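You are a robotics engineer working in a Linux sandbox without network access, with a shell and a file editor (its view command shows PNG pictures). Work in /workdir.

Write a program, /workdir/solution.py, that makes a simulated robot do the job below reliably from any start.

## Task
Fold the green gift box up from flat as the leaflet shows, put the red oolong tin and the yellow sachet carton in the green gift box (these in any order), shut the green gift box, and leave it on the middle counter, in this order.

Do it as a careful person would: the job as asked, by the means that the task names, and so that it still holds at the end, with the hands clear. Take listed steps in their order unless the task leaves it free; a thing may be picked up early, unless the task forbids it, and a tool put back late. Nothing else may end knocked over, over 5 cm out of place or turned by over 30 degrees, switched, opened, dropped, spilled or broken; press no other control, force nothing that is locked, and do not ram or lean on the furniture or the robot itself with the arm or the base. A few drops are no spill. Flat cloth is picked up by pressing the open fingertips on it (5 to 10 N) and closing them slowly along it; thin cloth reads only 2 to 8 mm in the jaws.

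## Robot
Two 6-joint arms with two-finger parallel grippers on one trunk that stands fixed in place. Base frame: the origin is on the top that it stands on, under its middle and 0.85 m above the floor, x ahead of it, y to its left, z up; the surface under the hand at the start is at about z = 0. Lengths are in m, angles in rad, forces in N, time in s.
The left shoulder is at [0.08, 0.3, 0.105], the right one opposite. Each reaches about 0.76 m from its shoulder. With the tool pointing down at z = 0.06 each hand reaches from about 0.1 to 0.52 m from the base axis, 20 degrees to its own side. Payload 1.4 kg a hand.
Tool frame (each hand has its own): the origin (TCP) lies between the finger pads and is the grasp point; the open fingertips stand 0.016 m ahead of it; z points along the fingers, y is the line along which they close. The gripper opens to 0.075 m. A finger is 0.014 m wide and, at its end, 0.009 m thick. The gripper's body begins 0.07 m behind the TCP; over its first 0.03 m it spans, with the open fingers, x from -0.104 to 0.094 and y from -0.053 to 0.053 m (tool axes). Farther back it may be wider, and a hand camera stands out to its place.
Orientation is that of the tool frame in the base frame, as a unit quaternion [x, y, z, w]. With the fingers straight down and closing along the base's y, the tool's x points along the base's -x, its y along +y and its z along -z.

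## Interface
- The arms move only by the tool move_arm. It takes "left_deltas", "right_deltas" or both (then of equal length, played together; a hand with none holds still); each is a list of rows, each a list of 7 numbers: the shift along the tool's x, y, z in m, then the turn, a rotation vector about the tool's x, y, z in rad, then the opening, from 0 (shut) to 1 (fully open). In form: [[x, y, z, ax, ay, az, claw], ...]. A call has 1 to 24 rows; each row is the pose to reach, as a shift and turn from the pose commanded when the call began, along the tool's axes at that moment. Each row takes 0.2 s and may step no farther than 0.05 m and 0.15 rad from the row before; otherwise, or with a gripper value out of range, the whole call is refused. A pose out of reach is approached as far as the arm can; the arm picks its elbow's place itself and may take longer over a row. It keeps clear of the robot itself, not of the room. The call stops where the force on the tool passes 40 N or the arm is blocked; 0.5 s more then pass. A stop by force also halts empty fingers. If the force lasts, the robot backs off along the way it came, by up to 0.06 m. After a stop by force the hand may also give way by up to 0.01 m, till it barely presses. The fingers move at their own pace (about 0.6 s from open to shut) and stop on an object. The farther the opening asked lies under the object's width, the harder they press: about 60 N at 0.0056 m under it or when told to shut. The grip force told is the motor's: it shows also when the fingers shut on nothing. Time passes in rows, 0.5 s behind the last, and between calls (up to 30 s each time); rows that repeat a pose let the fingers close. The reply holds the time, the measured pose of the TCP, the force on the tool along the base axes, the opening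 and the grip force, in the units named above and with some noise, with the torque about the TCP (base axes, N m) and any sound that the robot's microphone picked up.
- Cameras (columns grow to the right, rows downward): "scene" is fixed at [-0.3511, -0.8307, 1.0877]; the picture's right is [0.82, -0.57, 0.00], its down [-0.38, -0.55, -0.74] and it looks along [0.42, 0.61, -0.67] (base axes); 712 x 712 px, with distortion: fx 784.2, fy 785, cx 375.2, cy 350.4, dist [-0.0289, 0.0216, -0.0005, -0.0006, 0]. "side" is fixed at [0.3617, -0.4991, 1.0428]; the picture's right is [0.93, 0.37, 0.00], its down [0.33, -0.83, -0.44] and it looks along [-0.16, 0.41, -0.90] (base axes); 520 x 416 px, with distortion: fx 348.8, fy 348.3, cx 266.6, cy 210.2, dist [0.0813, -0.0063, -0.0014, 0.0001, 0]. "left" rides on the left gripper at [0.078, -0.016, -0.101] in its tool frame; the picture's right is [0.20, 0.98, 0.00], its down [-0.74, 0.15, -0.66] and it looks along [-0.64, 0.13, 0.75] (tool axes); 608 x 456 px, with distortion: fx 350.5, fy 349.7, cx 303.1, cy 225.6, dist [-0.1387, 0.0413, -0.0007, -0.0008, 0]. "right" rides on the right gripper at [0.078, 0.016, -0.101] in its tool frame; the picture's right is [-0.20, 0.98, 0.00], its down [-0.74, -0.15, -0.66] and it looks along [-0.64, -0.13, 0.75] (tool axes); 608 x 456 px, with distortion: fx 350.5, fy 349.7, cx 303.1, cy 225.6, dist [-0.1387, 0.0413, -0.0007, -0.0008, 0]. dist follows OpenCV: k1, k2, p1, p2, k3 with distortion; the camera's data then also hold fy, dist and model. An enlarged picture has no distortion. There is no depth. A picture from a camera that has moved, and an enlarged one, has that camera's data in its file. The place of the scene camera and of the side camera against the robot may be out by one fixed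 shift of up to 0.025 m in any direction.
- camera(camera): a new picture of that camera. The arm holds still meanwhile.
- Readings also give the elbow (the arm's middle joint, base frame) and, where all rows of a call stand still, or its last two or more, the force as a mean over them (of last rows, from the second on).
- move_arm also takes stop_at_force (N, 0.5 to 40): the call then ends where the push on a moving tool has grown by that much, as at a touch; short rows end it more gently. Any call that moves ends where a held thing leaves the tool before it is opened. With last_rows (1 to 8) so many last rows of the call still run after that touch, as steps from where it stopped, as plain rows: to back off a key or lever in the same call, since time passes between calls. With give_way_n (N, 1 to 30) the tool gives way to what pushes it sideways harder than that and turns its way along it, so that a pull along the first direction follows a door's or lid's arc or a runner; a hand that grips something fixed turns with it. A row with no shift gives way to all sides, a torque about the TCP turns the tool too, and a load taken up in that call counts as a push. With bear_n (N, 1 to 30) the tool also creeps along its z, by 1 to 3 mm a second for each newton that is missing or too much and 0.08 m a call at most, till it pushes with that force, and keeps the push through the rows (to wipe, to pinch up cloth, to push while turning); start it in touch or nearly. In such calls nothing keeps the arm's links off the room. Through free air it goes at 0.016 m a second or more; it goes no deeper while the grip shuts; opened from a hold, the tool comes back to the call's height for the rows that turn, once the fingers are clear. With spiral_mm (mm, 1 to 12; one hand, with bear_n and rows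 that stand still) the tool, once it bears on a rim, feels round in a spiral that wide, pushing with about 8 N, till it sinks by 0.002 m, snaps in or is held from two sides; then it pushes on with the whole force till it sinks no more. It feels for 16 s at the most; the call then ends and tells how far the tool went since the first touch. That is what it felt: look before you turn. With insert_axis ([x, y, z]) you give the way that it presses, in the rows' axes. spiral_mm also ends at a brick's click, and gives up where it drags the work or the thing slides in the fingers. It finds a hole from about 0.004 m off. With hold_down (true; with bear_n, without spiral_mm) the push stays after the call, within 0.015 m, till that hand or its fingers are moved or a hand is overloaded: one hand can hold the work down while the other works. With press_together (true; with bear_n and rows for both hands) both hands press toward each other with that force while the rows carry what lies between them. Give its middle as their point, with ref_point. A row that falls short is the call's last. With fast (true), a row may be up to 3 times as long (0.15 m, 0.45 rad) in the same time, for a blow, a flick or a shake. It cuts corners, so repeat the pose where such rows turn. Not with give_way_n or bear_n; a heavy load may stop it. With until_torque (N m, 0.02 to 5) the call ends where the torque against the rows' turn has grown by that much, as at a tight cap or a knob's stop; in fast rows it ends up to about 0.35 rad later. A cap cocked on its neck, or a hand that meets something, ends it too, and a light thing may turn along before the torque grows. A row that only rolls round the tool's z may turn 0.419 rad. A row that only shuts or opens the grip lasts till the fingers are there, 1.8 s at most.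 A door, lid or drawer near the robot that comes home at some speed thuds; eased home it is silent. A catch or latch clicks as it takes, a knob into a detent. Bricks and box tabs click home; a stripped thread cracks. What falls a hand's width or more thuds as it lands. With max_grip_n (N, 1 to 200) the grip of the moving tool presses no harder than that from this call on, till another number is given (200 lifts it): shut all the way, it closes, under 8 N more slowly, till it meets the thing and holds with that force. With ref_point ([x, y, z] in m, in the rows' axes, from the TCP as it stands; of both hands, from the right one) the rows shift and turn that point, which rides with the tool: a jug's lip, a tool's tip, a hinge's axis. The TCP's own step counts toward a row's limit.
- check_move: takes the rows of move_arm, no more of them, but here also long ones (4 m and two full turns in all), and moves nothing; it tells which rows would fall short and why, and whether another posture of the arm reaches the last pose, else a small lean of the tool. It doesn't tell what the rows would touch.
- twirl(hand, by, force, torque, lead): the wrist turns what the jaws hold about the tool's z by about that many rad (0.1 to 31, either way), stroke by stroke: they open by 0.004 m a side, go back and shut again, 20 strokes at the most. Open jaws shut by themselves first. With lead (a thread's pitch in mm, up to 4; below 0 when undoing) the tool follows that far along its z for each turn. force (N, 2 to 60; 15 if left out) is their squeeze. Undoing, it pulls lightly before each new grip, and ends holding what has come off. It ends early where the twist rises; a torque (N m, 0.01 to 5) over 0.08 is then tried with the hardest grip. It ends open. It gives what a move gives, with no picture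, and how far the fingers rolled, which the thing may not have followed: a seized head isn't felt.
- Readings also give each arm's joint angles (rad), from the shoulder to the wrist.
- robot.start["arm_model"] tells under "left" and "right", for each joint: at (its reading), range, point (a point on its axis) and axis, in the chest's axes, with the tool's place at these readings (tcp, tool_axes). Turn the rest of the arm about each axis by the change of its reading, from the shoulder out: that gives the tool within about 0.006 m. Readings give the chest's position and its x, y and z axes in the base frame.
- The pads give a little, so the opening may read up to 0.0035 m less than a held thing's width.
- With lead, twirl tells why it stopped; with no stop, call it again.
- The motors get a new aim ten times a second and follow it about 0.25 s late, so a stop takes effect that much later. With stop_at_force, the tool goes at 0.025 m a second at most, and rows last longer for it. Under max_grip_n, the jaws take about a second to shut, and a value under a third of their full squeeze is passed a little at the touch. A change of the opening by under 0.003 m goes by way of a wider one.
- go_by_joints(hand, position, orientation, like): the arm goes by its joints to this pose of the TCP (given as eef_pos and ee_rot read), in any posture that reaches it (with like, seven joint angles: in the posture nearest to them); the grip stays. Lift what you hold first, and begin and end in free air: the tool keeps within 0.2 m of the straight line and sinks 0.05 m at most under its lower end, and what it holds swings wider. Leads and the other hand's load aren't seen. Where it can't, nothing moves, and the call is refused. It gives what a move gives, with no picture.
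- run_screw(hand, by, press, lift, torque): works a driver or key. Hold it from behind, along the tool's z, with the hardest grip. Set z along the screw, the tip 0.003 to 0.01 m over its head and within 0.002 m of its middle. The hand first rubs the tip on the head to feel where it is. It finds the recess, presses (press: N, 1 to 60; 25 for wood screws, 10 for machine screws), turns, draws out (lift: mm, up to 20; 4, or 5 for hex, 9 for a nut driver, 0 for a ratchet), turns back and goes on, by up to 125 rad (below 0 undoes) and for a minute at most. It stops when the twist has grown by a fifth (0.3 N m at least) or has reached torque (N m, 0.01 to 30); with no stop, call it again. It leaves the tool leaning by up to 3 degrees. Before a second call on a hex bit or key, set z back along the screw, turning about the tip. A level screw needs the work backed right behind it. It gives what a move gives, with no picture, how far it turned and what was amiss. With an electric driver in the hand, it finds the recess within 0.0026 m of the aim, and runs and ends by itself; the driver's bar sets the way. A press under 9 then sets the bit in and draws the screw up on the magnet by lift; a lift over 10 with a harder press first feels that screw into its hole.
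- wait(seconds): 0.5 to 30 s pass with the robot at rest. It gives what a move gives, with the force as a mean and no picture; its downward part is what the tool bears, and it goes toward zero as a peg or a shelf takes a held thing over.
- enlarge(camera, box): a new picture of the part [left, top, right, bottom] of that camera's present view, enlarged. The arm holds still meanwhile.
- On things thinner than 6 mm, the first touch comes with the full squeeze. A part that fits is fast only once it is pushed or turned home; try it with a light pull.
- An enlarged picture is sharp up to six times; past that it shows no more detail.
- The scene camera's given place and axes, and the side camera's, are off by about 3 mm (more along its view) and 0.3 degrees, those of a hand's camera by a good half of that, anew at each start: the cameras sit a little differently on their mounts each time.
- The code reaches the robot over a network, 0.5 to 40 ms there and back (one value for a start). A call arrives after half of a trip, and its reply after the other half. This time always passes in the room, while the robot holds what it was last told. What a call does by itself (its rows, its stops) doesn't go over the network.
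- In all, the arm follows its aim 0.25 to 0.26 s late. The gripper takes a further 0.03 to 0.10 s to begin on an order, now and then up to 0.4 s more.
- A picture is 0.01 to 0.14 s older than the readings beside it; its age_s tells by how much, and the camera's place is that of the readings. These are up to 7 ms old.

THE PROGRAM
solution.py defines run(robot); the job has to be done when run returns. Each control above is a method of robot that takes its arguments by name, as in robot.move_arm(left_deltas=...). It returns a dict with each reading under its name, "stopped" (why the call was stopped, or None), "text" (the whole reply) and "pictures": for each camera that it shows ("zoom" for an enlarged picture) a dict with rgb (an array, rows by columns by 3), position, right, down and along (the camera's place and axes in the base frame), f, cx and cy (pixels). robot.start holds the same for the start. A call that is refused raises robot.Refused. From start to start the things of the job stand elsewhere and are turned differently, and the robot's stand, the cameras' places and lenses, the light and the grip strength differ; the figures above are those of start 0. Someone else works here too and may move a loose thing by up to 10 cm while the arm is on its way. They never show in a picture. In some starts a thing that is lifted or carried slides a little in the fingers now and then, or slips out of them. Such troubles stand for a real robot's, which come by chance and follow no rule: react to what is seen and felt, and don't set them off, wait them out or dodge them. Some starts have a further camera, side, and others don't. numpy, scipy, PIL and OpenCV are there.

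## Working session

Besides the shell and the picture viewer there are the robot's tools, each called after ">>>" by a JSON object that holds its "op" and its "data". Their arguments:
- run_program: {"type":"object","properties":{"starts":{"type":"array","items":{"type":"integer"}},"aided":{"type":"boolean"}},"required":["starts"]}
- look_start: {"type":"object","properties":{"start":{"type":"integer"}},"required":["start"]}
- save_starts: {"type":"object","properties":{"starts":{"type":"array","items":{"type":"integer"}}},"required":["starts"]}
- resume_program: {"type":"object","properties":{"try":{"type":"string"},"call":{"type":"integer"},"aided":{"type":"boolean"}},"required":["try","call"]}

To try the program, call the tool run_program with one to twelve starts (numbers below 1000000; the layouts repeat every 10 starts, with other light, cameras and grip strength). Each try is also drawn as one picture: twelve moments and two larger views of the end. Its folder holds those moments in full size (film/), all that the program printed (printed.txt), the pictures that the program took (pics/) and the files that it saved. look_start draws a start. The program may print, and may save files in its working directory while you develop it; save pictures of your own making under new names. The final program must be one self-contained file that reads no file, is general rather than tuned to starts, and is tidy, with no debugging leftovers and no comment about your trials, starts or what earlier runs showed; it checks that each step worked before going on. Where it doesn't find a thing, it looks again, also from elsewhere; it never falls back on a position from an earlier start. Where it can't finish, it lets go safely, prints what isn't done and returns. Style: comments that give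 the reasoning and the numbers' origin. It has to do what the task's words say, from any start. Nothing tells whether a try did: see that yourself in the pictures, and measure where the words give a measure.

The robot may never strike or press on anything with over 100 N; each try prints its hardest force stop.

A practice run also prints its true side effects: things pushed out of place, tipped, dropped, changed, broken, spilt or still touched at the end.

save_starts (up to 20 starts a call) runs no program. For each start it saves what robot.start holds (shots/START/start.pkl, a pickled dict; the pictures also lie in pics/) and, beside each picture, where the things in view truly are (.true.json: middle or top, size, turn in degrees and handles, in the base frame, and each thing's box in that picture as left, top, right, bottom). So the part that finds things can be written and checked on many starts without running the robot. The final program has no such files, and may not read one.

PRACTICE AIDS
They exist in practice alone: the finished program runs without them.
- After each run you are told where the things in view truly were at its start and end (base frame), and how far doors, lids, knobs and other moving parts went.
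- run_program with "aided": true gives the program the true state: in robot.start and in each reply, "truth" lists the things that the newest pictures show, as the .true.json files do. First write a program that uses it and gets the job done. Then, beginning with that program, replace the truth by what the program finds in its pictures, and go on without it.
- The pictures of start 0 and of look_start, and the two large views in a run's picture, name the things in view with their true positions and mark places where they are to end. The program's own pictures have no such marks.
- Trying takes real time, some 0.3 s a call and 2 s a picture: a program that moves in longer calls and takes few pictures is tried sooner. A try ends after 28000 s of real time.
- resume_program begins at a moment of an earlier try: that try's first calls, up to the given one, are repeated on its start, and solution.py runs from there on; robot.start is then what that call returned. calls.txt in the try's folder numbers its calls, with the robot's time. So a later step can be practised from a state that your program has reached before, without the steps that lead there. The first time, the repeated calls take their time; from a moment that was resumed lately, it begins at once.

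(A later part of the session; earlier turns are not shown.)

```bash
cd /workdir; cat src/f_job.py
```

```text
# ---------------------------------------------------------------------------------- the steps
# Folded card springs back: a crease held at some angle for five seconds comes to rest at about
# 0.66 x (angle - 12). So each is folded well past the angle that it is to keep. Of several creases
# in a row, the first to break takes all the folding; so the holder is set right beside the one meant.

SETTLE = 5


def rest_angle(folded):
    return .66 * (folded - 12)


class Job(Bench):
    """The steps of the leaflet, and the choice of the next one."""

    def __init__(self, robot):
        super().__init__(robot)
        self.tries = collections.Counter()
        self.rolled = None    # the side whose wall was rolled in last

    # Making room.

    def tuck_is_free(self):
        """Whether a finger fits between the blank's far end and the leaflet, where both hands reach."""
        ends = apply(self.box(), [[TUCK_END, 45, 0], [TUCK_END, -45, 0]])
        lenient = 6 * (self.tries['pull_back',] > 1)
        return (265 < ends[:, 0].max() < self.before_leaflet(28, 400) and abs(ends[:, 1].mean() - 100) < 35 + 2 * lenient
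                and abs(wrap(self.world.state[5])) < 20 + lenient)

    def plan_pull(self, notch, away):
        """For a fingertip in this notch of the blank: the cost of the straight stroke that best frees the tuck,
        the stroke, and where the blank then lies."""
        strokes, ends = grid(range(-102, 103, 6), range(-240, 241, 8), [0]), np.array([[TUCK_END, 45, 0], [TUCK_END, -45, 0]])
        limit = max(apply(self.box(), ends)[:, 0].max(), self.before_leaflet(20, 420)) + 2
        # Sliding friction acts at u = 55 with a radius of gyration of 135 mm (from the blank's outline).
        lever, places, lack = np.cross(Z, notch - 55 * X), np.tile(self.world.state[[0, 1, 5]], (len(strokes), 1)), 0
        for _ in range(12):
            frames = flats(places)
            step = swing(np.swapaxes(frames, 1, 2), strokes / 12)
            turning = step @ lever / (135 ** 2 + lever @ lever)
            push = step - np.outer(turning, lever)
            places = places + np.c_[swing(frames, push - np.outer(turning, 55 * Y))[:, :2], np.degrees(turning)]
            tips = carry(flats(places)[:, None], ends)
            # A notch takes no push out of it, and the leaflet must not be touched.
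            lack += np.maximum(push * away, 0).sum(1) + np.maximum(tips[..., 0].max(1) - limit, 0)
        far, yaw = tips[..., 0].max(1), abs(wrap(places[:, 2]))
        miss = (2 * np.maximum(far - self.before_leaflet(42, 380), 0) + np.maximum(290 - far, 0)
                + np.maximum(abs(tips[..., 1].mean(1) - 98) - 12, 0) + 3 * np.maximum(yaw - 14, 0) + .8 * yaw)
        costs = 20 * lack + miss + .1 * length(strokes) + 99 * (length(strokes) < 20)
        return costs.min(), strokes[np.argmin(costs)], places[np.argmin(costs)]

    def hook(self, point, stroke):
        """The hand and orientation with most room for a stroke on the counter, and that room. The hand leans the
        way that it goes: a tip pushed ahead of the hand would jam on the counter."""
        options = [(-99, 'left', None)]
        for hand in HANDS:
            parked = self.parking(OTHER[hand])
            for off, tilt, camera in grid((0, -40, 40), (12, 22), range(0, 360, 30)):
                R = aimed(bearing(-stroke) + off, tilt, camera)
                poses = [standing(point + shift, R) for shift in (NIL, stroke)]
                # The finger's slanting edge would ride up on the card.
                if R[:, 0] @ unit(stroke) > -.45 and min(self.posture(hand, T)[1] for T in poses) > .05:
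                    options.append((min(self.ease(hand, T, 0, parked) for T in poses), hand, R))
        return max(options, key=lambda option: option[0])

    def pull_back(self):
        """A fingertip on the counter, hooked into a notch of the blank's outline, slides and turns it."""
        self.release()
        # Where the tip sits and the way out: beside the tuck, where there is most room, and by the side flaps.
        notches = [(np.array([u, v * side, 0]), np.array([np.sign(u), side, 0]), handicap)
                   for side in LETTER for u, v, handicap in ((213, 81.5, 0), (61, 136.5, 25), (-61, 136.5, 25))]
        for notch, away, _ in sorted(notches, key=lambda option: self.plan_pull(*option[:2])[0] + option[2]):
            beside = notch + 6 * away
            room, hand, R = self.hook(apply(self.box(), beside), self.plan_pull(notch, away)[1])
            if room > 0:
                break
        else:
            raise Trouble('no hand can get at the blank')
        self.park(OTHER[hand])
        self.approach(hand, standing(beside, self.box()[:3, :3].T @ R), 18 * Z, 0)
        B, (_, stroke, place) = self.box(), self.plan_pull(notch, away)
        level = up(self.feel({hand: standing(apply(B, beside), R)})[hand])
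        first, last = (level @ standing(apply(B, notch) + shift, R) for shift in (NIL, stroke))
        self.move(hand, way(level @ standing(apply(B, beside), R), force=-2 * Z), way(first, force=unit(stroke) - 2 * Z), last, rest=2)
        off = pose(flat(*place)[:3, :3] @ (6 * away)) @ last
        self.move(hand, way(up(2) @ off, force=NIL), up(40) @ off, step=10)
        self.world.expect(flat(*place))
        self.look([hand])

    # Raising a flat panel. No finger fits under it, so the back of the shut jaws presses on its
    # end and takes it up by friction. From the counter that holds to 45 degrees, which leaves the
    # panel ajar; a second pass then sets the fingers lower than the edge and can go all the way.

    def lift_edge(self, hand, crease, along, orientation, angle, holder, force):
        point, axis, out = HINGE[crease]
        panel, reach = {'tuck': ('tuck', TUCK_END - LID_END), 'front': ('front', HEIGHT)}.get(
            crease, ('inner' + crease[-1], INNER_END - OUTER_END))
        start = max(self.world.angles[crease], 0)

        def edge(bent):
            return apply(fold({crease: bent})[panel], point + along * axis + reach * out - CARD / 2 * Z)

        below = np.clip(edge(start)[2] - 2, 0, 13) if start > 6 else 0
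        start, level = (start if below else 0), 0

        def touch(bent, off=0, above=0):
            R = orientation(bent)
            lower = below * (Z if bent < 90 else fold({crease: bent})[panel][:3, :3] @ out)
            return at(edge(bent) - lower + off * out + (level + above) * Z, R, [0, -8 * np.sign(R[:, 1] @ out), 16])

        def push(bent):
            return -out * np.interp(bent, [45, 90, 150], [force, 3, 1.5]) + Z * np.interp(bent, [90, 150], [0, -3])

        holder(self.box() @ touch(start, 8, 30))
        self.approach(hand, touch(start, 8), (18 + below) * Z, 0)
        if below < 4:
            level = self.feel({hand: self.box() @ touch(start, 6, .4)})[hand] + .4
        self.follow(hand, way(touch(start, 6), force=NIL), touch(start), way(force=push(0)), step=3)
        self.follow(hand, touch(start, 0, 2), step=1)
        rising = np.linspace(start + 2, angle, 12)[1:]
        self.follow(hand, *[way(touch(bent), force=push(bent)) for bent in rising], step=4 if angle < 60 else 6)
        self.wait(SETTLE if angle > 100 else 3)
        rest = .9 * rest_angle(angle)
        self.follow(hand, way(touch(angle - 10), force=push(angle) / 3),
                    *[way(touch(bent, 2), force=NIL) for bent in np.linspace(angle - 15, rest, 5)],
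                    touch(rest, 10), touch(rest, 10, 30))
        return max(start - 5, -3), rest_angle(angle) - 2, rest_angle(angle) + 14

    def held_by(self, hand, point, force, *orientations):
        """A holder for lift_edge. The other hand goes near its work first, while it still has a way there."""
        def holder(waiting):
            if not self.holds(hand, point):
                self.release()
                self.travel(OTHER[hand], waiting, 0)
                self.pin(hand, point, force, *orientations)
        return holder

    def lift_tuck(self):
        """The tuck becomes the handle for all that hangs on the back wall."""
        ajar = self.world.angles['tuck'] > 12
        holder = self.held_by('right', (160, -35), 25, *[aimed(azimuth, 35, camera) for camera, azimuth in grid((290, 260), (20, 45))])
        outcome = self.lift_edge('left', 'tuck', 0, lambda bent: aimed(180, -3, 90), 90 if ajar else 46, holder, 5.5 if ajar else 7)
        self.inspect('left', {'tuck': outcome})

    def pinch_tuck(self):
        """Gives the grip's pose in the tuck's frame. A tuck that leans out is set upright by the shutting jaws."""
        self.release()
        self.park('right')
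        angles = self.world.angles
        upright = max(angles['tuck'], 90 - angles['back'] - angles['lid'])
        grip = inv(fold({'tuck': 90})['tuck']) @ at(HINGE['tuck'][0] + [0, 3, 14], aimed(0, 0, 90))
        T = fold({**angles, 'tuck': upright})['tuck'] @ grip
        wide = pose([28 * np.sin(np.radians(upright - angles['tuck'])) + 2, 0, 0]) @ T
        self.approach('left', wide, 45 * Z, 68)
        self.follow('left', wide, step=12)
        self.shut_on_card('left', T, 'tuck', step=3)
        self.world.expect(angles={'tuck': upright})
        return T

    def front_place(self):
        """Turned like this, the blank's front lies clear of the post, the raised lid clear of the leaflet, and the
        back wall's right ear clear of that arm's foot."""
        x = self.before_leaflet(172, 213)
        return flat(x, 40, np.interp(x, [180, 205], [-23, -28]))

    def slide(self, hand, T, to):
        self.follow(hand, T, box=to, step=12, twist=2.3, rest=1)
        self.world.expect(to)

    def raise_lid(self):
        """Bends the back crease by the tuck, which makes the blank short enough to be slid out from under the post."""
        T = self.pinch_tuck()
        start = self.world.angles['back']
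        self.slide('left', T, flat(self.before_leaflet(270, 125), 90, 0))
        self.holder = None    # the left hand keeps its pinch while the right one pins a side flap
        self.pin('right', (25, -170), 25, aimed(90, 20, 180))
        back, tuck = HINGE['back'][0], HINGE['tuck'][0]
        grip = about(back, start * Y) @ inv(self.box()) @ self.arms['left'].meant

        def raised(angle, pull):
            # The tuck is let out and the hand leant over, or the wrist would run out of travel;
            # a pull of 2 mm keeps lid and back wall in line.
            return (about(back, -angle * Y) @ pose([pull * min(1, angle / 20), 0, 0])
                    @ about(tuck, np.interp(angle, [0, 30, 100], [0, 20, 65]) * Y)
                    @ about(tuck + 15 * Z, -np.interp(angle, [30, 70], [0, 15]) * X) @ grip)

        self.follow('left', *[raised(angle, 2) for angle in np.linspace(start, 85, 13)[1:]], step=10)
        self.wait(SETTLE)
        self.follow('left', *[raised(angle, 0) for angle in np.linspace(85, 48, 5)[1:]], step=10)
        self.world.expect(angles={'back': 45, 'tuck': 58})
        self.release()
        self.holder = 'left', 'tuck'
        self.park('right')
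        self.slide('left', raised(48, 0), self.front_place())
        self.release()
        self.inspect('left', {'back': (-3, 38, 60), 'tuck': (20, 48, 80), 'lid': (-12, 0, 45)})

    def slide_by_tuck(self):
        self.slide('left', self.pinch_tuck(), self.front_place())
        self.release()
        self.inspect('left', {'tuck': (20, 50, 80)})

    # Leaflet, picture 2: front and back walls.

    def lift_front(self):
        def orientation(bent):    # leaning aside keeps the wrist off the raised lid
            return turn(X, -np.interp(bent, [45, 90, 120], [0, 25, 30])) @ aimed(0, np.interp(bent, [45, 90, 144], [-3, 0, 15]), 90)

        ajar = self.world.angles['front'] > 12
        outcome = self.lift_edge('left', 'front', 38, orientation, 144 if ajar else 46,
                                 self.held_by('right', (7, -37), 25, aimed(135, 32, 255)), 6 if ajar else 8)
        if ajar:
            self.release()
        self.inspect('left', {'front': outcome, 'front earL': (-20, -5, 10)} if ajar else {'front': outcome})

    def fold_back(self):
        """Pinched by its ear, the back wall can be folded against the counter. Past 137 degrees the ears
        bear on the floor, and a fingertip of the other hand presses it on to about 149."""
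        self.release()
        self.park('left')
        start, x = self.world.angles['back'], self.before_leaflet(131, 255)
        midway, to = flat(x, 58, 0), flat(x, 58, np.interp(x, [225, 255], [16, 2]))    # or the right arm folds up on itself
        # The fingers lie in the ear's plane: steeper, they would touch the wing; flatter, the camera meets the arm's foot.
        grip = at([HALF_DEPTH + 40, -100, CARD / 2], np.c_[heading(222), Z, heading(132)])
        self.pinch('right', fold({'back': start})['back'] @ grip, 'back ear', 48, 30)
        places = [mix(self.box(), midway, share) for share in (.25, .5, .75, 1)] + [mix(midway, to, share) for share in (.1, .4, .7, 1)]
        self.move('right', *[way(place @ fold({'back': angle})['back'] @ grip, force=-3 * Z)
                             for place, angle in zip(places, np.linspace(start, 137, 9)[1:])], step=10, rest=1)
        self.world.expect(to, {'back': 133, 'lid': 0})
        self.look(ranges={'back': (100, 145), 'lid': (-25, 15)})
        angles = self.world.angles

        def press(angle):
            return against({**angles, 'back': angle}, 'back', (HALF_DEPTH + 50, 45), aimed(270, 15, 200))

        self.approach('left', press(angles['back'] - 4), [8, 0, 20], 0)
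        self.follow('left', press(angles['back'] - 4), way(press(angles['back']), force=-3 * Z), step=4)
        self.release()
        self.follow('left', *[way(press(angle), force=-6 * Z) for angle in (145, 151, 156)], step=3)
        self.wait(SETTLE + 1)
        self.follow('left', way(press(140), force=NIL), press(125), pose([5, 5, 0]) @ press(110),
                    pose([15, 30, 0]) @ press(100), pose([20, 90, 15]) @ press(100), step=10)
        self.world.expect(angles={'back earL': -12, 'back earR': -12, 'lid': 0, 'back': 85})
        self.park('right')
        self.inspect('left', {'back': (40, 85, 110), 'front': (50, 82, 100), 'lid': (-20, 0, 25), 'tuck': (20, 48, 70)})

    # Pictures 3 to 5, one side after the other: the hand of that side works and the other one holds.

    def side_place(self, side):
        return flat(self.before_leaflet(135, 242), -35 * side, 0)

    def break_top(self, side):
        """The crease over the outer wall must be broken first. Else the inner wall alone folds, and lands on the ears."""
        hand, other, k = HAND_AT[side], HAND_AT[-side], LETTER[side]
        point = (-10, 101 * side)
        if not self.holds(other, point) and np.any(np.greater(gap(self.box(), self.side_place(side)), (18, 8))):
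            self.release()
            self.park(hand)
            self.hold_front(other, self.side_place(side), 2)
        outcome = self.lift_edge(hand, 'top' + k, -20 * side, lambda bent: aimed(270, -3, 180, side), 50,
< truncated lines 261-434 >
...  G, tilt, off = max(grips(T), key=lambda option: ease(option) - gap(option[0], self.tool(hand))[1])
            if norm((T - before)[:2, 3]) < 15 and gap(G, self.tool(hand))[1] < 20:
                break
        else:
            raise Trouble(f'the {name} does not keep still')
        self.move(hand, up(35) @ G, step=10, rest=1)
        self.move(hand, G, stop_at_force=22)
        self.move(hand, way(G, 0), rest=5, max_grip_n=20)
        self.check_grip(hand, name)
        self.note_item(name, None)
        self.arms[hand].load = name
        self.move(hand, up(45) @ G, step=10)
        self.check_grip(hand, name)
        return hand, tilt, off

    def check_grip(self, hand, name):
        if abs(self.width(hand) - ITEMS[name][1]) > 6:
            raise Trouble(f'the {name} is not in the jaws')

    def unhand(self, hand):
        self.arms[hand].load = None
        self.move(hand, way(opening=min(self.width(hand) + 8, OPEN)), rest=4, max_grip_n=200)

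    def put_down(self, hand, tilt=12):
        """Lays what the hand holds on the counter, outside the arm's foot and clear of the blank."""
        name, side = self.arms[hand].load, SIGN[hand]
        G = max((at([x, y * side, 7.5], aimed(yaw, tilt, 180 + yaw, side)) for y, x, yaw in grid((400, 440), (260, 300), (30, 0, 60))),
                key=lambda G: self.ease(hand, G, OPEN))
        self.travel(hand, up(35) @ G)
        self.move(hand, G, step=6, rest=1)
        self.unhand(hand)
        self.move(hand, way(up(60) @ G, OPEN), step=12)
        self.note_item(name, pose([*G[:2, 3], ITEMS[name][2] / 2], turn(Z, bearing(G[:3, 0]))))
        self.locate(name, hand)

    def set_aside(self, name):
        if name not in self.world.items:
            self.locate(name)
        if self.in_the_way(name):
            hand, tilt, _ = self.pick(name)
            self.put_down(hand, tilt)
            self.park(hand)

    def find_inside(self, name, hand):
        """The item's pose in the box's frame, or None if it isn't seen there."""
        height = CARD + sum(ITEMS[other][2] for other in self.packed)
        spots = apply(self.box(), grid((-20, 0, 20), (-40, -20, 0, 20, 40), [height + 17]))
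        self.face(hand, spots.mean(0), spots, lambda rays: rays.any(1).sum())
        views = self.look([hand])
        T = self.world.find_item(views + [self.view(source, spots, 90) for source in self.fixed], name, spots.mean(0), height)
        return None if T is None else inv(self.box()) @ T

    def pack(self, name):
        """The open jaws would not fit in the box, so the item is let go 25 mm over its place, under the
        overhang of the tuck. It comes in from the front, with the hand leant back."""
        self.release()
        self.park(*HANDS)
        self.look()
        hand, tilt, off = self.pick(name)
        side = SIGN[hand]
        G = at([7, (off - 4) * side, 35], turn(Y, -14) @ aimed(270, tilt, 90, side))
        over, outside = pose([-22, 0, 55]) @ G, pose([-82, 0, 65]) @ G
        self.approach(hand, outside, NIL, None)
        self.check_grip(hand, name)
        self.follow(hand, over, G, rest=1)
        self.unhand(hand)
        self.follow(hand, over, outside, step=12)
        if self.find_inside(name, hand) is not None:
            self.packed.append(name)
        self.park(hand)

    # Pictures 6 and 7: the wings, and the lid with its tuck.

    def fold_wing(self, side):
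        """From the side, the front finger sweeps the wing round while the other one passes behind the lid;
        then the jaws squeeze it flat on the lid."""
        hand, wing = HAND_AT[side], 'wing' + LETTER[side]
        if not self.holds(HAND_AT[-side], 'front wall'):
            self.release()
            self.park(hand)
        self.hold_front(HAND_AT[-side], flat(self.before_leaflet(135, 235), -20 * side, 0), 8)
        now, R = self.world.angles, aimed(270, 68, 90, side)

        def sweep(angle, back, lid, reach, force):
            angles, point = {**now, wing: angle, 'back': back, 'lid': lid}, (148, side * (WING_FOOT + reach))
            opening = np.clip(72 - apply(fold(angles)[wing], [*point, 0])[0], 0, 62) if angle > 30 else 0
            T = against(angles, wing, point, R, opening, [0, -np.sign(R[0, 1]) * (opening / 2 + 4), 16])
            return way(T, opening, force * inward(angles, wing))

        def squeeze(ahead, opening):
            return way(at(apply(fold({'back': 87})['lid'], [150, 46 * side, CARD]) - ahead * X, R), opening, NIL)

        # The lid yields to the push until the wing's crease breaks, and to the other side afterwards.
        keys = [(12, 90, 6, 32, 3), (28, 90, 10, 34, 4.5), (50, 90, 8, 36, 3.5), (70, 90, 4, 34, 2.5),
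                (90, 89, 0, 32, 2), (112, 87, -3, 31, 2), (132, 86, -5, 30, 3)]
        first = sweep(now[wing], now['back'], now['lid'], 30, 0)
        behind = pose(-6 * inward(now, wing)) @ first[0]
        self.approach(hand, behind, [5, 45 * side, 15], first[1])
        self.follow(hand, behind, step=6)
        self.follow(hand, first, *[sweep(*key) for key in keys if key[0] > now[wing] + 8], step=7)
        for opening in (22, 9):
            self.follow(hand, squeeze(opening / 2 - 3, opening), step=5, rest=3)
        self.wait(SETTLE)
        T = squeeze(24, 68)
        self.follow(hand, T, step=35, rest=2)
        self.follow(hand, T[0] @ up(-70))
        self.inspect(hand, {wing: (-10, 92, 130), 'lid': (-15, 0, 30), 'tuck': (20, 48, 80)})

    def shut_lid(self):
        """The jaws straddle the ridge between lid and tuck. Pressing down, the front finger folds the tuck under;
        then the hand swings the lid down with the tuck held in, and at last one finger presses it home."""
        to = flat(self.before_leaflet(125, 245), -28, -20)    # turned so that the right wrist has its travel
        if np.any(np.greater(gap(self.box(), to), (15, 6))) and self.world.angles['lid'] < 20:
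            if not self.holds('left', 'front wall'):
                self.release()
                self.park('right')
            self.hold_front('left', to, 2)
        self.release()
        if self.world.angles['lid'] < 20:
            self.park('left')
            self.look()
        else:    # on a lid that is half down already, the push on the tuck would slide the box
            self.park('right')
            self.press_wall(1, at([0, HALF_WIDTH + 2, HEIGHT + CARD], aimed(270, 38, 180)), 12, [4])
        now = self.world.angles

        def astride(lid, tuck, reach, lean, clear, ahead, down):
            poses = fold({'back': 90, 'lid': lid, 'tuck': tuck})
            point, R = apply(poses['tuck'], [LID_END + reach, 0, 0]), turn(Y, lean - lid) @ aimed(270, 24, 90, -1)
            across = R[:, 1] * np.sign(R[0, 1])
            opening = np.clip(apply(inv(poses['lid']), point)[2] / -(across @ poses['lid'][:3, 2]) + clear, 0, OPEN)
            return way(at(point + across * opening / 2, R), opening, [-ahead, 0, -down])

        # On the way down the rear finger keeps 14 mm behind the lid, or it would land on the ridge and tip the box.
        lid = min(now['lid'] + now['back'] - 90, 47)
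        folding = [(lid, tuck, 42, 8 + (tuck - 45) / 19 + .38 * lid, 14, 0, 2) for tuck in (85, 105, 124) if tuck > now['tuck'] + 5]
        # The tuck's end clears the front wall, at a lid angle of 57, only if it is folded past 107. By then a push
        # would slide the box, so the jaws pinch the ridge instead, till the wings stop the tuck at about 118.
        swinging = [(5, 124, 44, 14, 0, 1, 3), (18, 124, 44, 18, -1, 2.5, 4), (33, 124, 44, 22, -2, 1.5, 4),
                    (46, 124, 44, 26, -3, .5, 3), (57, 122, 42, 30, -3, 0, 3)]
        entering = [(66, 113, 32, 32, -3, 0, 3), (75, 106, 24, 38, 0, 0, 3)]
        T, opening, _ = astride(now['lid'] + now['back'] - 90, now['tuck'], 42, 8 + .38 * lid, 14, 0, 0)
        self.approach('right', up(6) @ T, 15 * Z, opening)
        self.follow('right', up(6) @ T, *[astride(*key) for key in folding + [key for key in swinging if key[0] > lid + 3]], step=6)
        self.follow('right', *[astride(*key) for key in entering], step=6)
        self.release()
        self.follow('right', self.on_lid(75, 2), step=4, rest=1)
        self.press_home()

    @staticmethod
    def on_lid(lid, force):
        """The front finger of the open jaws on the lid, 25 mm behind the tuck."""
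        R = turn(Y, -28) @ aimed(270, 20, 90, -1)
        point = apply(fold({'back': 90, 'lid': lid})['lid'], [187, 0, 0])
        return way(at(point, R, [0, 35 * np.sign(R[0, 1]), 16]), 70, -force * Z)

    def press_home(self):
        """A lid whose tuck has stayed outside springs half open again, and shows green where the counter should
        be. The hand keeps clear of such a lid till it has seen that there is none."""
        self.follow('right', self.on_lid(82, 3), self.on_lid(90, 3), self.on_lid(90, 9), step=4, rest=1)
        self.wait(3)
        T, _, _ = self.on_lid(90, 0)
        self.follow('right', way(T, force=NIL), up(100) @ T, step=8)
        shut, sprung, used, areas = {'lid': 90, 'tuck': 89}, {'lid': 54, 'tuck': 52}, [], 0
        self.world.expect(angles=sprung)
        points = apply(fold(self.world.angles, self.box())['tuck'], grid((230, 260), range(-60, 61, 20), [0]))
        for _ in range(4):
            areas += self.world.green_beyond([self.view('right')] + [self.view(source, points, 90) for source in self.fixed], shut)
            if areas.sum() > 1500:
                break
            used.append(self.face('right', points.mean(0), points, lambda rays: rays.any(1).sum(), used))
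        if areas[0] < areas[1] / 2:
            self.inspect('right', {'lid': (74, 90, 95), 'tuck': (87, 89, 91)})
        else:
            self.inspect('right', {'lid': (40, 54, 75), 'tuck': (-5, 52, 70)})

    def press_lid(self):
        """Once more, for a lid whose tuck is in but not all the way."""
        self.approach('right', self.on_lid(72, 0)[0], 10 * Z, 70)
        self.press_home()

    # The order of the work.

    def is_shut(self):
        return self.world.angles['back'] + self.world.angles['lid'] > 172

    def next_step(self):
        """The first thing that the box, as last seen, still needs: a method and its arguments, or None."""
        angles, locked = self.world.angles, self.world.locked
        if not locked:
            for name in ITEMS:
                if self.in_the_way(name):
                    return self.set_aside, name
            if angles['back'] < 26:
                return (self.raise_lid if angles['tuck'] > 36 else self.lift_tuck if self.tuck_is_free() else self.pull_back),
            if angles['front'] < 66 and angles['back'] < 60:
                far = np.any(np.greater(gap(self.box(), self.front_place()), (25, 12)))
                return (self.slide_by_tuck if far else self.lift_front),
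            untouched = max(angles[name] for name in CREASES if 'ear' in name or 'top' in name) < 12
            if angles['back'] < (79 if untouched and self.tries['fold_back',] < 2 else 68):
                return self.fold_back,
        if self.rolled and not self.clicked and self.tries['seat_tab', self.rolled] < 3:
            return self.seat_tab, self.rolled
        for side, k in LETTER.items():
            if 'outer' + k in locked:
                continue
            if angles['outer' + k] + angles['top' + k] + angles['inner' + k] < 11:
                return self.break_top, side
            for wall in ('back', 'front'):
                if angles[f'{wall} ear{k}'] < 68 and angles['outer' + k] < 30:
                    return self.fold_ear, side, wall
            if angles['outer' + k] < 30:
                return self.raise_side, side
            leaning = angles['back'] < 84 and not locked and self.tries['set_back_upright', side] < 2
            return (self.set_back_upright if leaning else self.roll_side), side
        for name in ('carton', 'tin'):
            if name not in self.packed:
                return self.pack, name
        if not self.is_shut():
            for side, k in LETTER.items():
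                if angles['wing' + k] < (85 if self.tries['fold_wing', side] < 2 else 76) and angles['lid'] < 20:
                    return self.fold_wing, side
            if angles['lid'] > 70 and angles['tuck'] > 80:
                return (self.press_lid,) if self.tries['press_lid',] < 2 else None
            if angles['tuck'] < 25 or angles['lid'] > 62:
                raise Trouble('the tuck cannot be got at')
            return self.shut_lid,
        return None

    def let_go(self):
        """Ends every grip and push gently and takes the hands away, whatever else has gone wrong."""
        self.holder = None
        for hand, arm in self.arms.items():
            if arm.load and self.width(hand) < 30:
                arm.load = None
            with contextlib.suppress(Trouble):
                if arm.load:
                    self.put_down(hand)
                arm.meant, arm.force = self.tool(hand), NIL    # a move that was cut short is not taken up again
                self.move(hand, way(), max_grip_n=200)
                self.withdraw(hand, min(self.width(hand) + 25, OPEN) if self.width(hand) > .7 else 0, 35)
        for hand in HANDS:
            with contextlib.suppress(Trouble):
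                self.park(hand)

    def recover(self):
        """After a mishap nothing is taken for granted: the box is measured again from both sides."""
        self.let_go()
        for hand in HANDS:
            points = rim(self.world.angles, self.world.box)
            self.face(hand, apply(self.box(), 45 * Z), points, lambda rays: rays.any(1).sum())
        self.look(HANDS)
        self.park(*HANDS)

    def missing(self):
        checks = {'the box is not folded up': len(self.world.locked) == 10,
                  **{f'the {name} is not in the box': name in self.packed for name in ITEMS},
                  'the lid is not shut': self.is_shut()}
        return [lack for lack, fine in checks.items() if not fine]

    def work(self):
        """Does step after step, each a few times at most."""
        while step := self.next_step():
            method, *arguments = step
            label = method.__name__, *arguments
            self.tries[label] += 1
            if self.tries[label] > 10:
                raise Trouble(f'no way on from {label}')
            try:
                method(*arguments)
            except Trouble as trouble:
                print(f'{label}: {trouble}')
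                with contextlib.suppress(Trouble):
                    self.recover()
        self.release()
        self.park(*HANDS)


def run(robot):
    job = Job(robot)
    try:
        job.get_bearings()
        job.work()
    except Trouble as trouble:
        print('Giving up:', trouble)
        job.let_go()
    print('Not done: ' + '; '.join(job.missing()) if job.missing() else 'The box is folded, packed and shut.')
```

```bash
cd /workdir; cat src/e_bench.py
```

```text
# ---------------------------------------------------------------------------------- looking and holding

HAND_AT = {1: 'left', -1: 'right'}
SHUT_TIP = grid((-7, 7), (-8, 8), [16])    # corners of the shut fingertips, as the task gives them


def against(angles, panel, point, R, opening=0, anchor=TIP):
    """The pose (box frame) that has the fingers just touch a panel's outer face, near a point of the blank."""
    T = fold(angles)[panel]
    tool = at(apply(T, [*point, 0]), R, anchor)
    u, v, z = apply(inv(T) @ tool, fingers(opening)).T
    beside, radii = lookup(OUTSIDE[NAMES.index(panel)], u, v), RADII[:IN_FINGERS]
    depth = z + np.sqrt(np.maximum(radii ** 2 - beside ** 2, 0))
    return pose(-T[:3, 2] * np.max(depth[beside < radii], initial=0)) @ tool


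def inward(angles, panel):
    """The way (box frame) in which a push folds this panel."""
    return fold(angles)[panel][:3, 2]


def rim(angles, box=np.eye(4)):
    """Points every 9 mm along the cut edges."""
    return carry(stacked(fold(angles, box))[RIM_PANEL[::3]], RIM_POINT[::3])


def standing(point, R):
    """Shut fingertips with their lowest corner on the level of that point."""
    return up(R[2] @ TIP - np.min(SHUT_TIP @ R[2])) @ at(point, R)


class Bench(Motion):
    """What all steps share: finding things, choosing where to look from, and holding the box."""

    def __init__(self, robot):
        super().__init__(robot)
        self.holder = None    # the hand that holds the box, and where
        self.packed = []

    def box(self):
        return flat(*self.world.state[[0, 1, 5]])

    def before_leaflet(self, distance, most):
        """An x that keeps this distance from the leaflet's foot."""
        return min(most, self.world.leaflet[0] - distance) if self.world.leaflet else most

    def follow(self, hand, *ways, box=None, **options):
        """Like move, with poses and forces in the box's frame."""
        B = self.box() if box is None else box
        self.move(hand, *[(None if T is None else B @ T, opening, None if force is None else B[:3, :3] @ force)
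                          for T, opening, force in map(as_way, ways)], **options)

    def parking(self, hand):
        """Out of the way; stretched out, an arm also hides less from the fixed cameras."""
        options = [at([x, 340 * SIGN[hand], 95], aimed(0, 0, 180)) for x in (370, 300, 230)]
        return options[np.argmax(np.minimum(self.room(hand, [self.posture(hand, T)[0] for T in options], OPEN), 35))]

    def park(self, *hands):
        for hand in hands:
            T = self.parking(hand)
            if np.any(np.greater(gap(self.tool(hand), T), (25, 10))):
                self.travel(hand, T)

    # Looking.

    def viewpoints(self, hand, target, room=18):
        """Poses with room to spare whose camera has the target in the half of its picture above the fingers."""
        options = []
        for azimuth, elevation, distance in grid(range(0, 360, 30), (32, 46, 60), (230, 290)):
            R = aimed(azimuth + 180, 64 - elevation, azimuth)    # the target lies 26 degrees off the fingers' line
            eye = target + distance * turn(np.cross(heading(azimuth), Z), elevation) @ heading(azimuth)
            T = at(eye, R, self.mounts[hand][:3, 3])
            q, margin = self.posture(hand, T)
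            if margin > .16:
                options.append((T, q))
        if not options:
            return []
        spare = self.room(hand, [q for _, q in options], self.arms[hand].opening)
        return [option for option, left in zip(options, spare) if left > room]

    def sight(self, hand, T, points, poses, others):
        """The rays from this hand's camera, were the tool at T, to the points; zero for those it can't see."""
        wide = self.wide[hand]
        wide.pose = T @ self.mounts[hand]
        rays = points - wide.pose[:3, 3]
        far = norm(rays, axis=1)
        rays, pixels = rays / far[:, None], wide.pixels(points)
        seen = (pixels > 25).all(1) & (pixels < wide.size - 25).all(1) & (cast(poses, wide.pose[:3, 3], rays)[0] > far - 6)
        centres = np.r_[apply(T, np.r_[fingers(self.width(hand)), PALM[:20, :3]]), others] - wide.pose[:3, 3]
        radii, along = np.r_[RADII[:IN_FINGERS + 20], RADII] + 4, rays @ centres.T
        seen &= ~np.any((np.sum(centres ** 2, 1) - along ** 2 < radii ** 2) & (along > 0) & (along < far[:, None]), 1)
        return rays * seen[:, None]

    def face(self, hand, target, points, worth, used=(), room=18):
        """Takes the hand's camera to where the rays to these points are worth most, and not near a posture used
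        before. It stays where it is if that is nearly as good."""
        poses, others = fold(self.world.angles, self.world.box), self.body(OTHER[hand])[0]
        here = self.tool(hand), self.posture(hand, self.tool(hand))[0]
        options = [here] + self.viewpoints(hand, target, room)
        merit = np.array([worth(self.sight(hand, T, points, poses, others)) for T, _ in options]) + 1e-6
        merit = merit / merit.max() - [.15 * (i > 0) + .1 * norm(q - here[1]) for i, (_, q) in enumerate(options)]
        merit += [min([1.3] + [norm(q - old) for old in used]) for _, q in options]
        for best in np.argsort(-merit)[:3]:
            if best == 0 or self.way_is_free(hand, options[best][0]):
                break
        return self.posture(hand, self.tool(hand))[0]

    def way_is_free(self, hand, T):
        try:
            self.travel(hand, T)
        except Blocked:
            return False
        return True

    def look(self, hands=(), ranges=(), earlier=()):
        """Fits the box to enlarged pictures of the fixed cameras and to those of these hands."""
        corners = outlines(fold(self.world.angles, self.world.box)).reshape(-1, 3)
        close = [*earlier, *[self.view(hand) for hand in hands]]
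        known = self.world.state.copy(), self.world.covariance.copy()
        views = [self.view(source, corners) for source in self.fixed]
        self.world.update(views + close, dict(ranges))
        if self.world.agreement < POOR_FIT:    # it may have been moved out of the enlarged part
            self.world.state, self.world.covariance = known
            self.world.update([self.view(source, corners, 130) for source in self.fixed] + close, dict(ranges), anew=True)
        return close

    def inspect(self, hand, outcomes):
        """Measures creases after a step. outcomes gives the least, the likely and the largest angle of each."""
        self.world.expect(angles={name: likely for name, (_, likely, _) in outcomes.items()})
        ranges = {name: (low, high) for name, (low, _, high) in outcomes.items()}
        wanted = list(outcomes)[:2]    # the others merely may have changed on the way
        views, used, panels = [], [], RIM_PANEL[::3]
        for _ in range(3):
            frames = stacked(fold(self.world.angles, self.world.box))[panels]
            points, groups = carry(frames, RIM_POINT[::3]), [panels == NAMES.index(name) for name in wanted]

            def worth(rays):    # a panel's turn shows best in rays along it
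                shows = np.sum(np.cross(rays, frames[:, :3, 2]) ** 2, 1)
                return sum(np.sqrt(shows[group].sum()) for group in groups) + .25 * np.sqrt(rays.any(1).sum())

            used.append(self.face(hand, points[np.any(groups, 0)].mean(0), points, worth, used))
            views = self.look([hand], ranges, views)
            if self.world.agreement > POOR_FIT and all(self.world.spread(name) < 4 for name in wanted):
                return

    def approach(self, hand, T, standoff, opening):
        """Stands off a pose of the box's frame, and makes sure that the box and its panels there are where they were."""
        B, before = self.box(), rim(self.world.angles)
        self.travel(hand, B @ pose(standoff) @ T, opening)
        self.look([hand])
        shifts = length(rim(self.world.angles) - before)[length(before - apply(T, TIP)) < 45]
        if np.any(np.greater(gap(B, self.box()), (15, 7))) or shifts.max(initial=0) > 9 or self.world.agreement < POOR_FIT:
            raise Trouble('the box is not as it was')
        self.follow(hand, pose(standoff) @ T)

    def get_bearings(self):
        """Finds the blank, and calibrates each arm with its camera's pictures of it from varied postures."""
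        world = self.world
        world.find_blank([self.wide[source] for source in self.fixed])
        views = [world.beyond_blank(view) for view in self.wide.values()]
        world.find_leaflet(views)
        for hand in HANDS:    # straight back from where the leaflet and the wall are
            T = self.tool(hand)
            self.move(hand, pose([min(0, 250 - T[0, 3]), 0, 0]) @ T, step=35)
        if world.agreement < GOOD_FIT:
            world.find_blank([self.view(source) for source in self.fixed])
        if world.agreement < POOR_FIT:
            raise Trouble('the flat green box is not to be seen')
        for hand in HANDS:
            used, good = [], 0
            for u, v in [(200, 0), (150, 100), (0, -150), (150, -100), (0, 150), (-60, 0)] * 2:
                points = apply(world.box, RIM_POINT[::3])
                # Until an arm is calibrated it may be 25 mm off, and the blank's place as much again.
                q = self.face(hand, apply(world.box, [u, v, 0]), points,
                              lambda rays: min(rays.any(1).sum(), 60), used, room=50 if good < 2 else 28)
                if any(norm(q - old) < .2 for old in used):
                    continue
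                used.append(q)
                view = self.view(hand)
                if world.calibrate(view):
                    views.append(world.beyond_blank(view))
                    good += 1
                elif len(used) % 2 == 0:
                    self.look(ranges={})
                if good == 6:
                    break
            if good < 3:
                raise Trouble(f'the {hand} arm could not be calibrated')
            self.park(hand)
        self.look()
        wide = [self.view(source) for source in self.fixed]
        world.find_leaflet(views + [world.beyond_blank(view) for view in wide])
        for name in ITEMS:
            self.note_item(name, world.find_item(wide, name))

    def note_item(self, name, T):
        self.world.items.pop(name, None)
        if T is not None:
            self.world.items[name] = T

    def locate(self, name, hand=None):
        """Looks for an item where it was, then over the whole counter, and then with the hands' cameras too."""
        close, T = [self.view(hand)] if hand else [], self.world.items.get(name)
        if T is not None:
            T = self.world.find_item(close + [self.view(source, T[None, :3, 3], 170) for source in self.fixed], name)
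        if T is None:
            T = self.world.find_item(close + [self.view(source) for source in self.fixed], name)
        for x, y in grid((260, 130), (-200, 200, -400, 400)):
            if T is None:
                searcher, spots = HAND_AT[np.sign(y)], grid((-60, 0, 60), (-60, 0, 60), [10]) + [x, y, 0]
                self.face(searcher, np.array([x, y, 0]), spots, lambda rays: rays.any(1).sum())
                T = self.world.find_item([self.view(source) for source in (searcher, *self.fixed)], name)
        self.note_item(name, T)
        if T is None:
            raise Trouble(f'the {name} is not to be seen')
        return T

    # Holding. The card is too light to stay put while a crease is bent.

    def holds(self, hand, where):
        return self.holder == (hand, where)

    def pin(self, hand, point, force, *orientations):
        """Presses the shut fingertips on a panel that lies flat, in the first orientation that has room."""
        if self.holds(hand, point):
            return
        self.release()
        T = max((standing([*point, CARD], R) for R in orientations), key=lambda T: self.ease(hand, self.box() @ T, 0, force=-force * Z))
        self.approach(hand, T, 14 * Z, 0)
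        self.holder = hand, point
        T = self.box() @ T
        self.move(hand, way(up(self.feel({hand: T})[hand]) @ T, force=-force * Z))

    def pinch(self, hand, T, where, standoff=35, opening=28):
        """Slides the open jaws over a panel and shuts them. T is in the box's frame."""
        self.release()
        self.approach(hand, T, -standoff * T[:3, 2], opening)
        self.follow(hand, T, step=10)
        self.shut_on_card(hand, T, where)

    def shut_on_card(self, hand, T, where, **options):
        self.holder = hand, where
        self.follow(hand, way(T, 0), rest=4, **options)
        if not .7 < self.width(hand) < 7:    # the pads give, so 3 mm of card read less
            raise Trouble(f'the jaws missed the {where}')

    def hold_front(self, hand, to, force=9):
        """Pinches the front wall from one side, sets it upright, slides the box to a place and presses it down."""
        side = SIGN[hand]
        along = 34 if 'outer' + LETTER[side] in self.world.locked else 48    # clear of a finished side wall

        def grip(angle):
            return about(HINGE['front'][0], HINGE['front'][1] * (angle - 90)) @ at(
                [-HALF_DEPTH, side * along, 39], aimed(270, 38, 90, side))

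        if not self.holds(hand, 'front wall'):
            self.pinch(hand, grip(self.world.angles['front']), 'front wall')
        elif gap(self.box(), to)[0] < 25:
            return
        self.follow(hand, way(grip(89), force=-2 * Z), way(force=-force * Z), box=to, step=12, twist=2.3, rest=1)
        self.world.expect(to, {'front': 89})
        self.look()

    def release(self):
        if self.holder:
            (hand, where), self.holder = self.holder, None
            self.withdraw(hand, *((28, 45) if isinstance(where, str) else (0, 22)))

    def withdraw(self, hand, opening, distance):
        """Ends any push, opens the jaws and draws the fingers back along their length, as far as the arm can."""
        T = self.tool(hand)
        while distance > 5 and self.posture(hand, T @ up(-distance))[1] < .03:
            distance -= 5
        self.move(hand, way(T, force=NIL), way(opening=opening), *[way()] * (2 * (opening > 0)), T @ up(-distance), step=12)
```

```bash
cd /workdir; sed -n 258,436p src/f_job.py
```

```text
            self.park(hand)
            self.hold_front(other, self.side_place(side), 2)
        outcome = self.lift_edge(hand, 'top' + k, -20 * side, lambda bent: aimed(270, -3, 180, side), 50,
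                                 self.held_by(other, point, 22, aimed(45, 36, 195, side)), 6)
        self.inspect(hand, {'top' + k: outcome, 'inner' + k: (-5, 1, 30), 'outer' + k: (-3, 0, 30)})

    def fold_ear(self, side, wall):
        """Pushes low on the ear: higher up, the push would tip its wall over instead."""
        hand, ear = HAND_AT[side], f'{wall} ear{LETTER[side]}'
        self.hold_front(HAND_AT[-side], self.side_place(side))
        # fold, and the hand's azimuth, tilt and camera that keep it clear of the lid and the other hand
        table = {'back': [(0, 308, 45, 220), (45, 308, 45, 218), (90, 305, 45, 218), (120, 300, 46, 222), (150, 300, 46, 225)],
                 'front': [(0, 325, 35, 205), (45, 320, 35, 220), (90, 310, 35, 225), (120, 300, 35, 232), (150, 290, 35, 235)]}[wall]
        start, point = self.world.angles[ear], ((HALF_DEPTH + 11) * (1 if wall == 'back' else -1), side * (EAR_FOOT + 40))

        def push(angle, force=0):
            angles = {'back': 87, 'front': 88, ear: angle}
            return way(against(angles, ear, point, aimed(*blend(angle, table), side)), force=force * inward(angles, ear))

        behind = pose(3 * Z - 6 * push(start, 1.5)[2]) @ push(start)[0]
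        self.approach(hand, behind, [0, 10 * side, 18], 0)
        self.follow(hand, behind, step=6)
        self.follow(hand, *[push(angle, 1.5) for angle in np.linspace(start, 136, 13)], step=10)
        self.wait(SETTLE)
        self.follow(hand, *[push(angle) for angle in np.linspace(136, 78, 6)], pose([0, 40 * side, 30]) @ push(78)[0], step=12)
        self.inspect(hand, {ear: (-20, 84, 120)})

    @staticmethod
    def astride_side(side, point, tilt, forward, opening):
        """Jaws that open across a side wall, with the edge of the outer pad at a point."""
        return at(point, turn(X, -side * tilt) @ aimed(0, forward, 180), [0, side * opening / 2, 16])

    def raise_side(self, side):
        """Sets the inner wall upright with one finger, pinches it, and bends the outer wall's foot by it."""
        hand, k = HAND_AT[side], LETTER[side]
        self.hold_front(HAND_AT[-side], self.side_place(side))
        angles = self.world.angles

        def end(top):
            return apply(fold({'outer' + k: angles['outer' + k] * (90 - top) / 70, 'top' + k: top})['inner' + k], [-22, side * INNER_END, 0])

        start = angles['top' + k] + angles['inner' + k]
        below = np.clip(end(start)[2] - 2.5, 0, 13)

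        def touch(top, off=0, force=0):
            point = end(top) + [0, side * off, -below]
            opening = np.clip(abs(point[1]) - 132, 18, OPEN)    # the inner finger stays over the outer wall
            return way(self.astride_side(side, point, 3, np.interp(top, [35, 88], [0, 20]), opening), opening, -side * force * Y)

        def held(outer):
            level = turn(X, -side * 8 * outer / 90)
            crease = apply(fold({'outer' + k: outer})['outer' + k], [-8, side * OUTER_END, CARD / 2])
            return at(crease + 38 * level[:, 2], level @ aimed(0, 20, 180))

        T, opening, _ = touch(start, 7)
        self.approach(hand, T, 22 * Z, opening)
        self.follow(hand, T, step=6)
        self.follow(hand, touch(start), touch(start, force=4), step=3)
        self.follow(hand, *[touch(top, force=np.interp(top, [25, 60, 88], [4, 2.5, 1])) for top in np.linspace(start, 88, 9)[1:]], step=5)
        self.follow(hand, way(held(0), 15, NIL), way(opening=0), step=6, rest=3)
        if self.width(hand) > .7:
            self.follow(hand, *[way(held(outer), force=1.5 * inward({'outer' + k: outer}, 'outer' + k))
                                for outer in np.linspace(0, 90, 9)[1:]], step=7, rest=2)
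            self.wait(SETTLE)
            self.follow(hand, *[way(held(outer), force=NIL) for outer in (80, 68, 55)])
        T = inv(self.box()) @ self.arms[hand].meant
        self.follow(hand, way(opening=8), way(up(8) @ T, 45), way(pose([0, 5 * side, 45]) @ T, 52))
        self.inspect(hand, {'outer' + k: (-3, 47, 75), 'top' + k: (-3, 24, 80), 'inner' + k: (-5, 1, 60)})

    def set_back_upright(self, side):
        """A wall that leans out lifts its ear's corner into the way of the wall that is rolled over it."""
        hand, wing, angles = HAND_AT[side], 'wing' + LETTER[side], self.world.angles
        self.hold_front(HAND_AT[-side], self.side_place(side))

        def push(back):
            return against({**angles, 'back': back}, wing, (165, 98 * side), aimed(284, 46, 115, side))

        behind = pose([8, 0, 0]) @ push(angles['back'])
        self.approach(hand, behind, [6, 25 * side, 15], 0)
        self.follow(hand, behind, push(angles['back']), push(95), step=5, rest=3)
        self.follow(hand, push(78), pose([8, 50 * side, 30]) @ push(78))
        self.inspect(hand, {'back': (60, 88, 100)})

    def roll_side(self, side):
        """One finger sweeps the inner wall up and over the ears; then the jaws, astride the wall, squeeze it home."""
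        hand, k = HAND_AT[side], LETTER[side]
        self.hold_front(HAND_AT[-side], self.side_place(side))
        chain = ['outer' + k, 'top' + k, 'inner' + k]
        start = [self.world.angles[name] for name in chain]

        def sweep(angles, tilt, forward, u, opening, force):
            angles, R = dict(zip(chain, angles)), turn(X, -side * tilt) @ aimed(0, forward, 180)
            T = against(angles, chain[2], (u, side * (TOP_END + 26)), R, opening, [0, -side * (opening / 2 + 4), 16])
            return way(T, opening, force * inward(angles, chain[2]))

        def astride(tilt, opening, depth, outer=90):
            point = apply(fold({chain[0]: outer})[chain[0]], [-1, side * (OUTER_END - depth), 0])
            return way(self.astride_side(side, point, tilt, 33, opening), opening, NIL)

        self.clicked = False
        if sum(start) < 150:
            first = sweep(start, 36, 20, -5, 44, 1.5)
            self.approach(hand, pose([0, 7 * side, 0]) @ first[0], [0, 12 * side, 8], 44)
            self.follow(hand, pose([0, 7 * side, 0]) @ first[0], first,
                        *[sweep(np.maximum(angles, start), *rest) for angles, *rest in (
                            ((70, 45, 5), 36, 30, 0, 44, 1.5), ((90, 55, 8), 36, 35, 3, 44, 1.5),
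                            ((90, 75, 10), 34, 36, 3, 42, 2.5), ((90, 92, 12), 30, 36, 2, 40, 3))], step=7)
        else:    # rolled over already: the outer finger sets the wall upright before the other one comes down
            behind = pose([0, 6 * side, 0]) @ astride(45, 58, 13, start[0])[0]
            self.approach(hand, behind, [0, 12 * side, 14], 58)
            self.follow(hand, behind, *[astride(45, 58, 13, outer) for outer in np.linspace(start[0], 90, 3)], astride(30, 46, 20), step=6)
        if self.world.locked:    # the finished side now holds the walls, and the hands would be too close
            self.release()
            self.park(HAND_AT[-side])
        self.follow(hand, astride(20, 36, 22), astride(8, 32, 32), step=6)
        # The tab must scrape over the floor. Only jaws that reach well down the wall overcome that friction.
        for depth in (44, 49, 49):
            self.follow(hand, astride(0, 28, depth), step=6, rest=1)
            self.follow(hand, way(astride(0, 12, depth)[0], 0), step=6, rest=5)
            if self.width(hand) < 11.5:    # a finished wall is 9.7 mm thick
                break
        # That has pushed the wall's top up. Pressing down while the grip is eased drops the tab into its slot.
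        T = self.arms[hand].meant = self.tool(hand)
        self.move(hand, way(T, 0, -18 * Z), rest=1)
        self.move(hand, way(up(-1) @ T, 7), way(up(-3) @ T, 8), way(up(-5) @ T, 9), step=1, rest=2)
        T = astride(0, 9.7, 46)[0]
        self.follow(hand, way(T, 24, NIL), step=35, rest=2)
        self.follow(hand, way(up(10) @ T, 56), up(70) @ T, step=14)
        self.inspect(hand, {chain[0]: (25, 89, 96), chain[2]: (0, 96, 105), chain[1]: (15, 83, 95)})
        outer, top, inner = (self.world.angles[name] for name in chain)
        if outer > 82 and outer + top + inner > 250:
            self.world.locked.update({chain[0]: 90, chain[1]: 83, chain[2]: 96, 'front ear' + k: 89, 'back ear' + k: 89})
            self.world.expect(angles=self.world.locked)
            self.rolled = side

    def press_wall(self, side, T, down, inwards):
        """Presses on a finished side wall with one inward push after the other. Without that push the box would
        tip over, as the wall stands on the floor's very edge."""
        hand = HAND_AT[side]
        self.release()
        self.approach(hand, T, [0, 5 * side, 14], 0)
        self.holder = hand, T[:2, 3].tolist()
        self.follow(hand, T, *[way(force=[0, -side * push, -down]) for push in inwards], step=4, rest=1)

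    def seat_tab(self, side):
        """A tab that has not clicked sticks in the mouth of its slot: a corner of the fingertips presses on the
        middle of the wall's top, and rocks it."""
        T = standing([-6, 72.5 * side, HEIGHT + CARD], turn(X, -28 * side) @ aimed(0, 30, 180))
        self.press_wall(side, T, 22, (3, 6, 2, 6, 3))
        self.release()
        self.look([HAND_AT[side]])

    # The items.

    def in_the_way(self, name):
        """Whether it lies where the blank is slid about: within 285 mm of the middle between the arms."""
        T = self.world.items.get(name)
        return T is None or np.min(abs(apply(T, grid((-.5, .5), (-.5, .5), [0]) * ITEMS[name])[:, 1])) < 285

    def pick(self, name):
        """Grips an item across its width. Gives the hand, its tilt, and how far off the middle it grips (towards its camera)."""
        self.release()
        T = self.locate(name)
        hand = 'left' if T[1, 3] > 0 else 'right'
        self.park(OTHER[hand])

        def grips(T):
            return [(at([*T[:2, 3], 7] + off * heading(camera), aimed(camera + 180, tilt, camera)), tilt, off)
                    for tilt, camera, off in grid((12, 0, 24), bearing(T[:3, 0]) + np.array([0, 180]), (0, -18, 18))]

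        def ease(option):
            return self.ease(hand, option[0], OPEN) - abs(option[1] - 12) / 4 - abs(option[2]) / 3

        for _ in range(4):
            self.travel(hand, up(55) @ max(grips(T), key=ease)[0], OPEN)
            before, T = T, self.locate(name, hand)
            G, tilt, off = max(grips(T), key=lambda option: ease(option) - gap(option[0], self.tool(hand))[1])
            if norm((T - before)[:2, 3]) < 15 and gap(G, self.tool(hand))[1] < 20:
                break
```

```bash
cd /workdir; grep -n "======" runs/087_start120/log.txt | tail -8; n=$(grep "====== shut_lid" runs/087_start120/log.txt | head -1); echo $n; tail -60 runs/087_start120/log.txt | cut -c1-60 | head -3
```

```text
372: 461  780.5 ====== pack carton cpu 100
392: 489  817.3 ====== pack tin cpu 106
411: 516  851.9 ====== fold_wing 1 cpu 112
433: 544  896.3 ====== fold_wing -1 cpu 115
457: 574  947.2 ====== fold_wing -1 cpu 120
473: 593  978.1 ====== shut_lid cpu 121
507: 632 1052.1 ====== shut_lid cpu 130
532: 668 1101.6 ====== None cpu 138
593 978.1 ====== shut_lid cpu 121
 598  989.5 move take_route<travel<park<shut_lid l24 F[-5  0
 599  990.4 move take_route<travel<park<shut_lid l2 F[-5 -1 
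 600  991.1 go_b travel<park<shut_lid l0 F[6 0 1] w28.2 g0  
```

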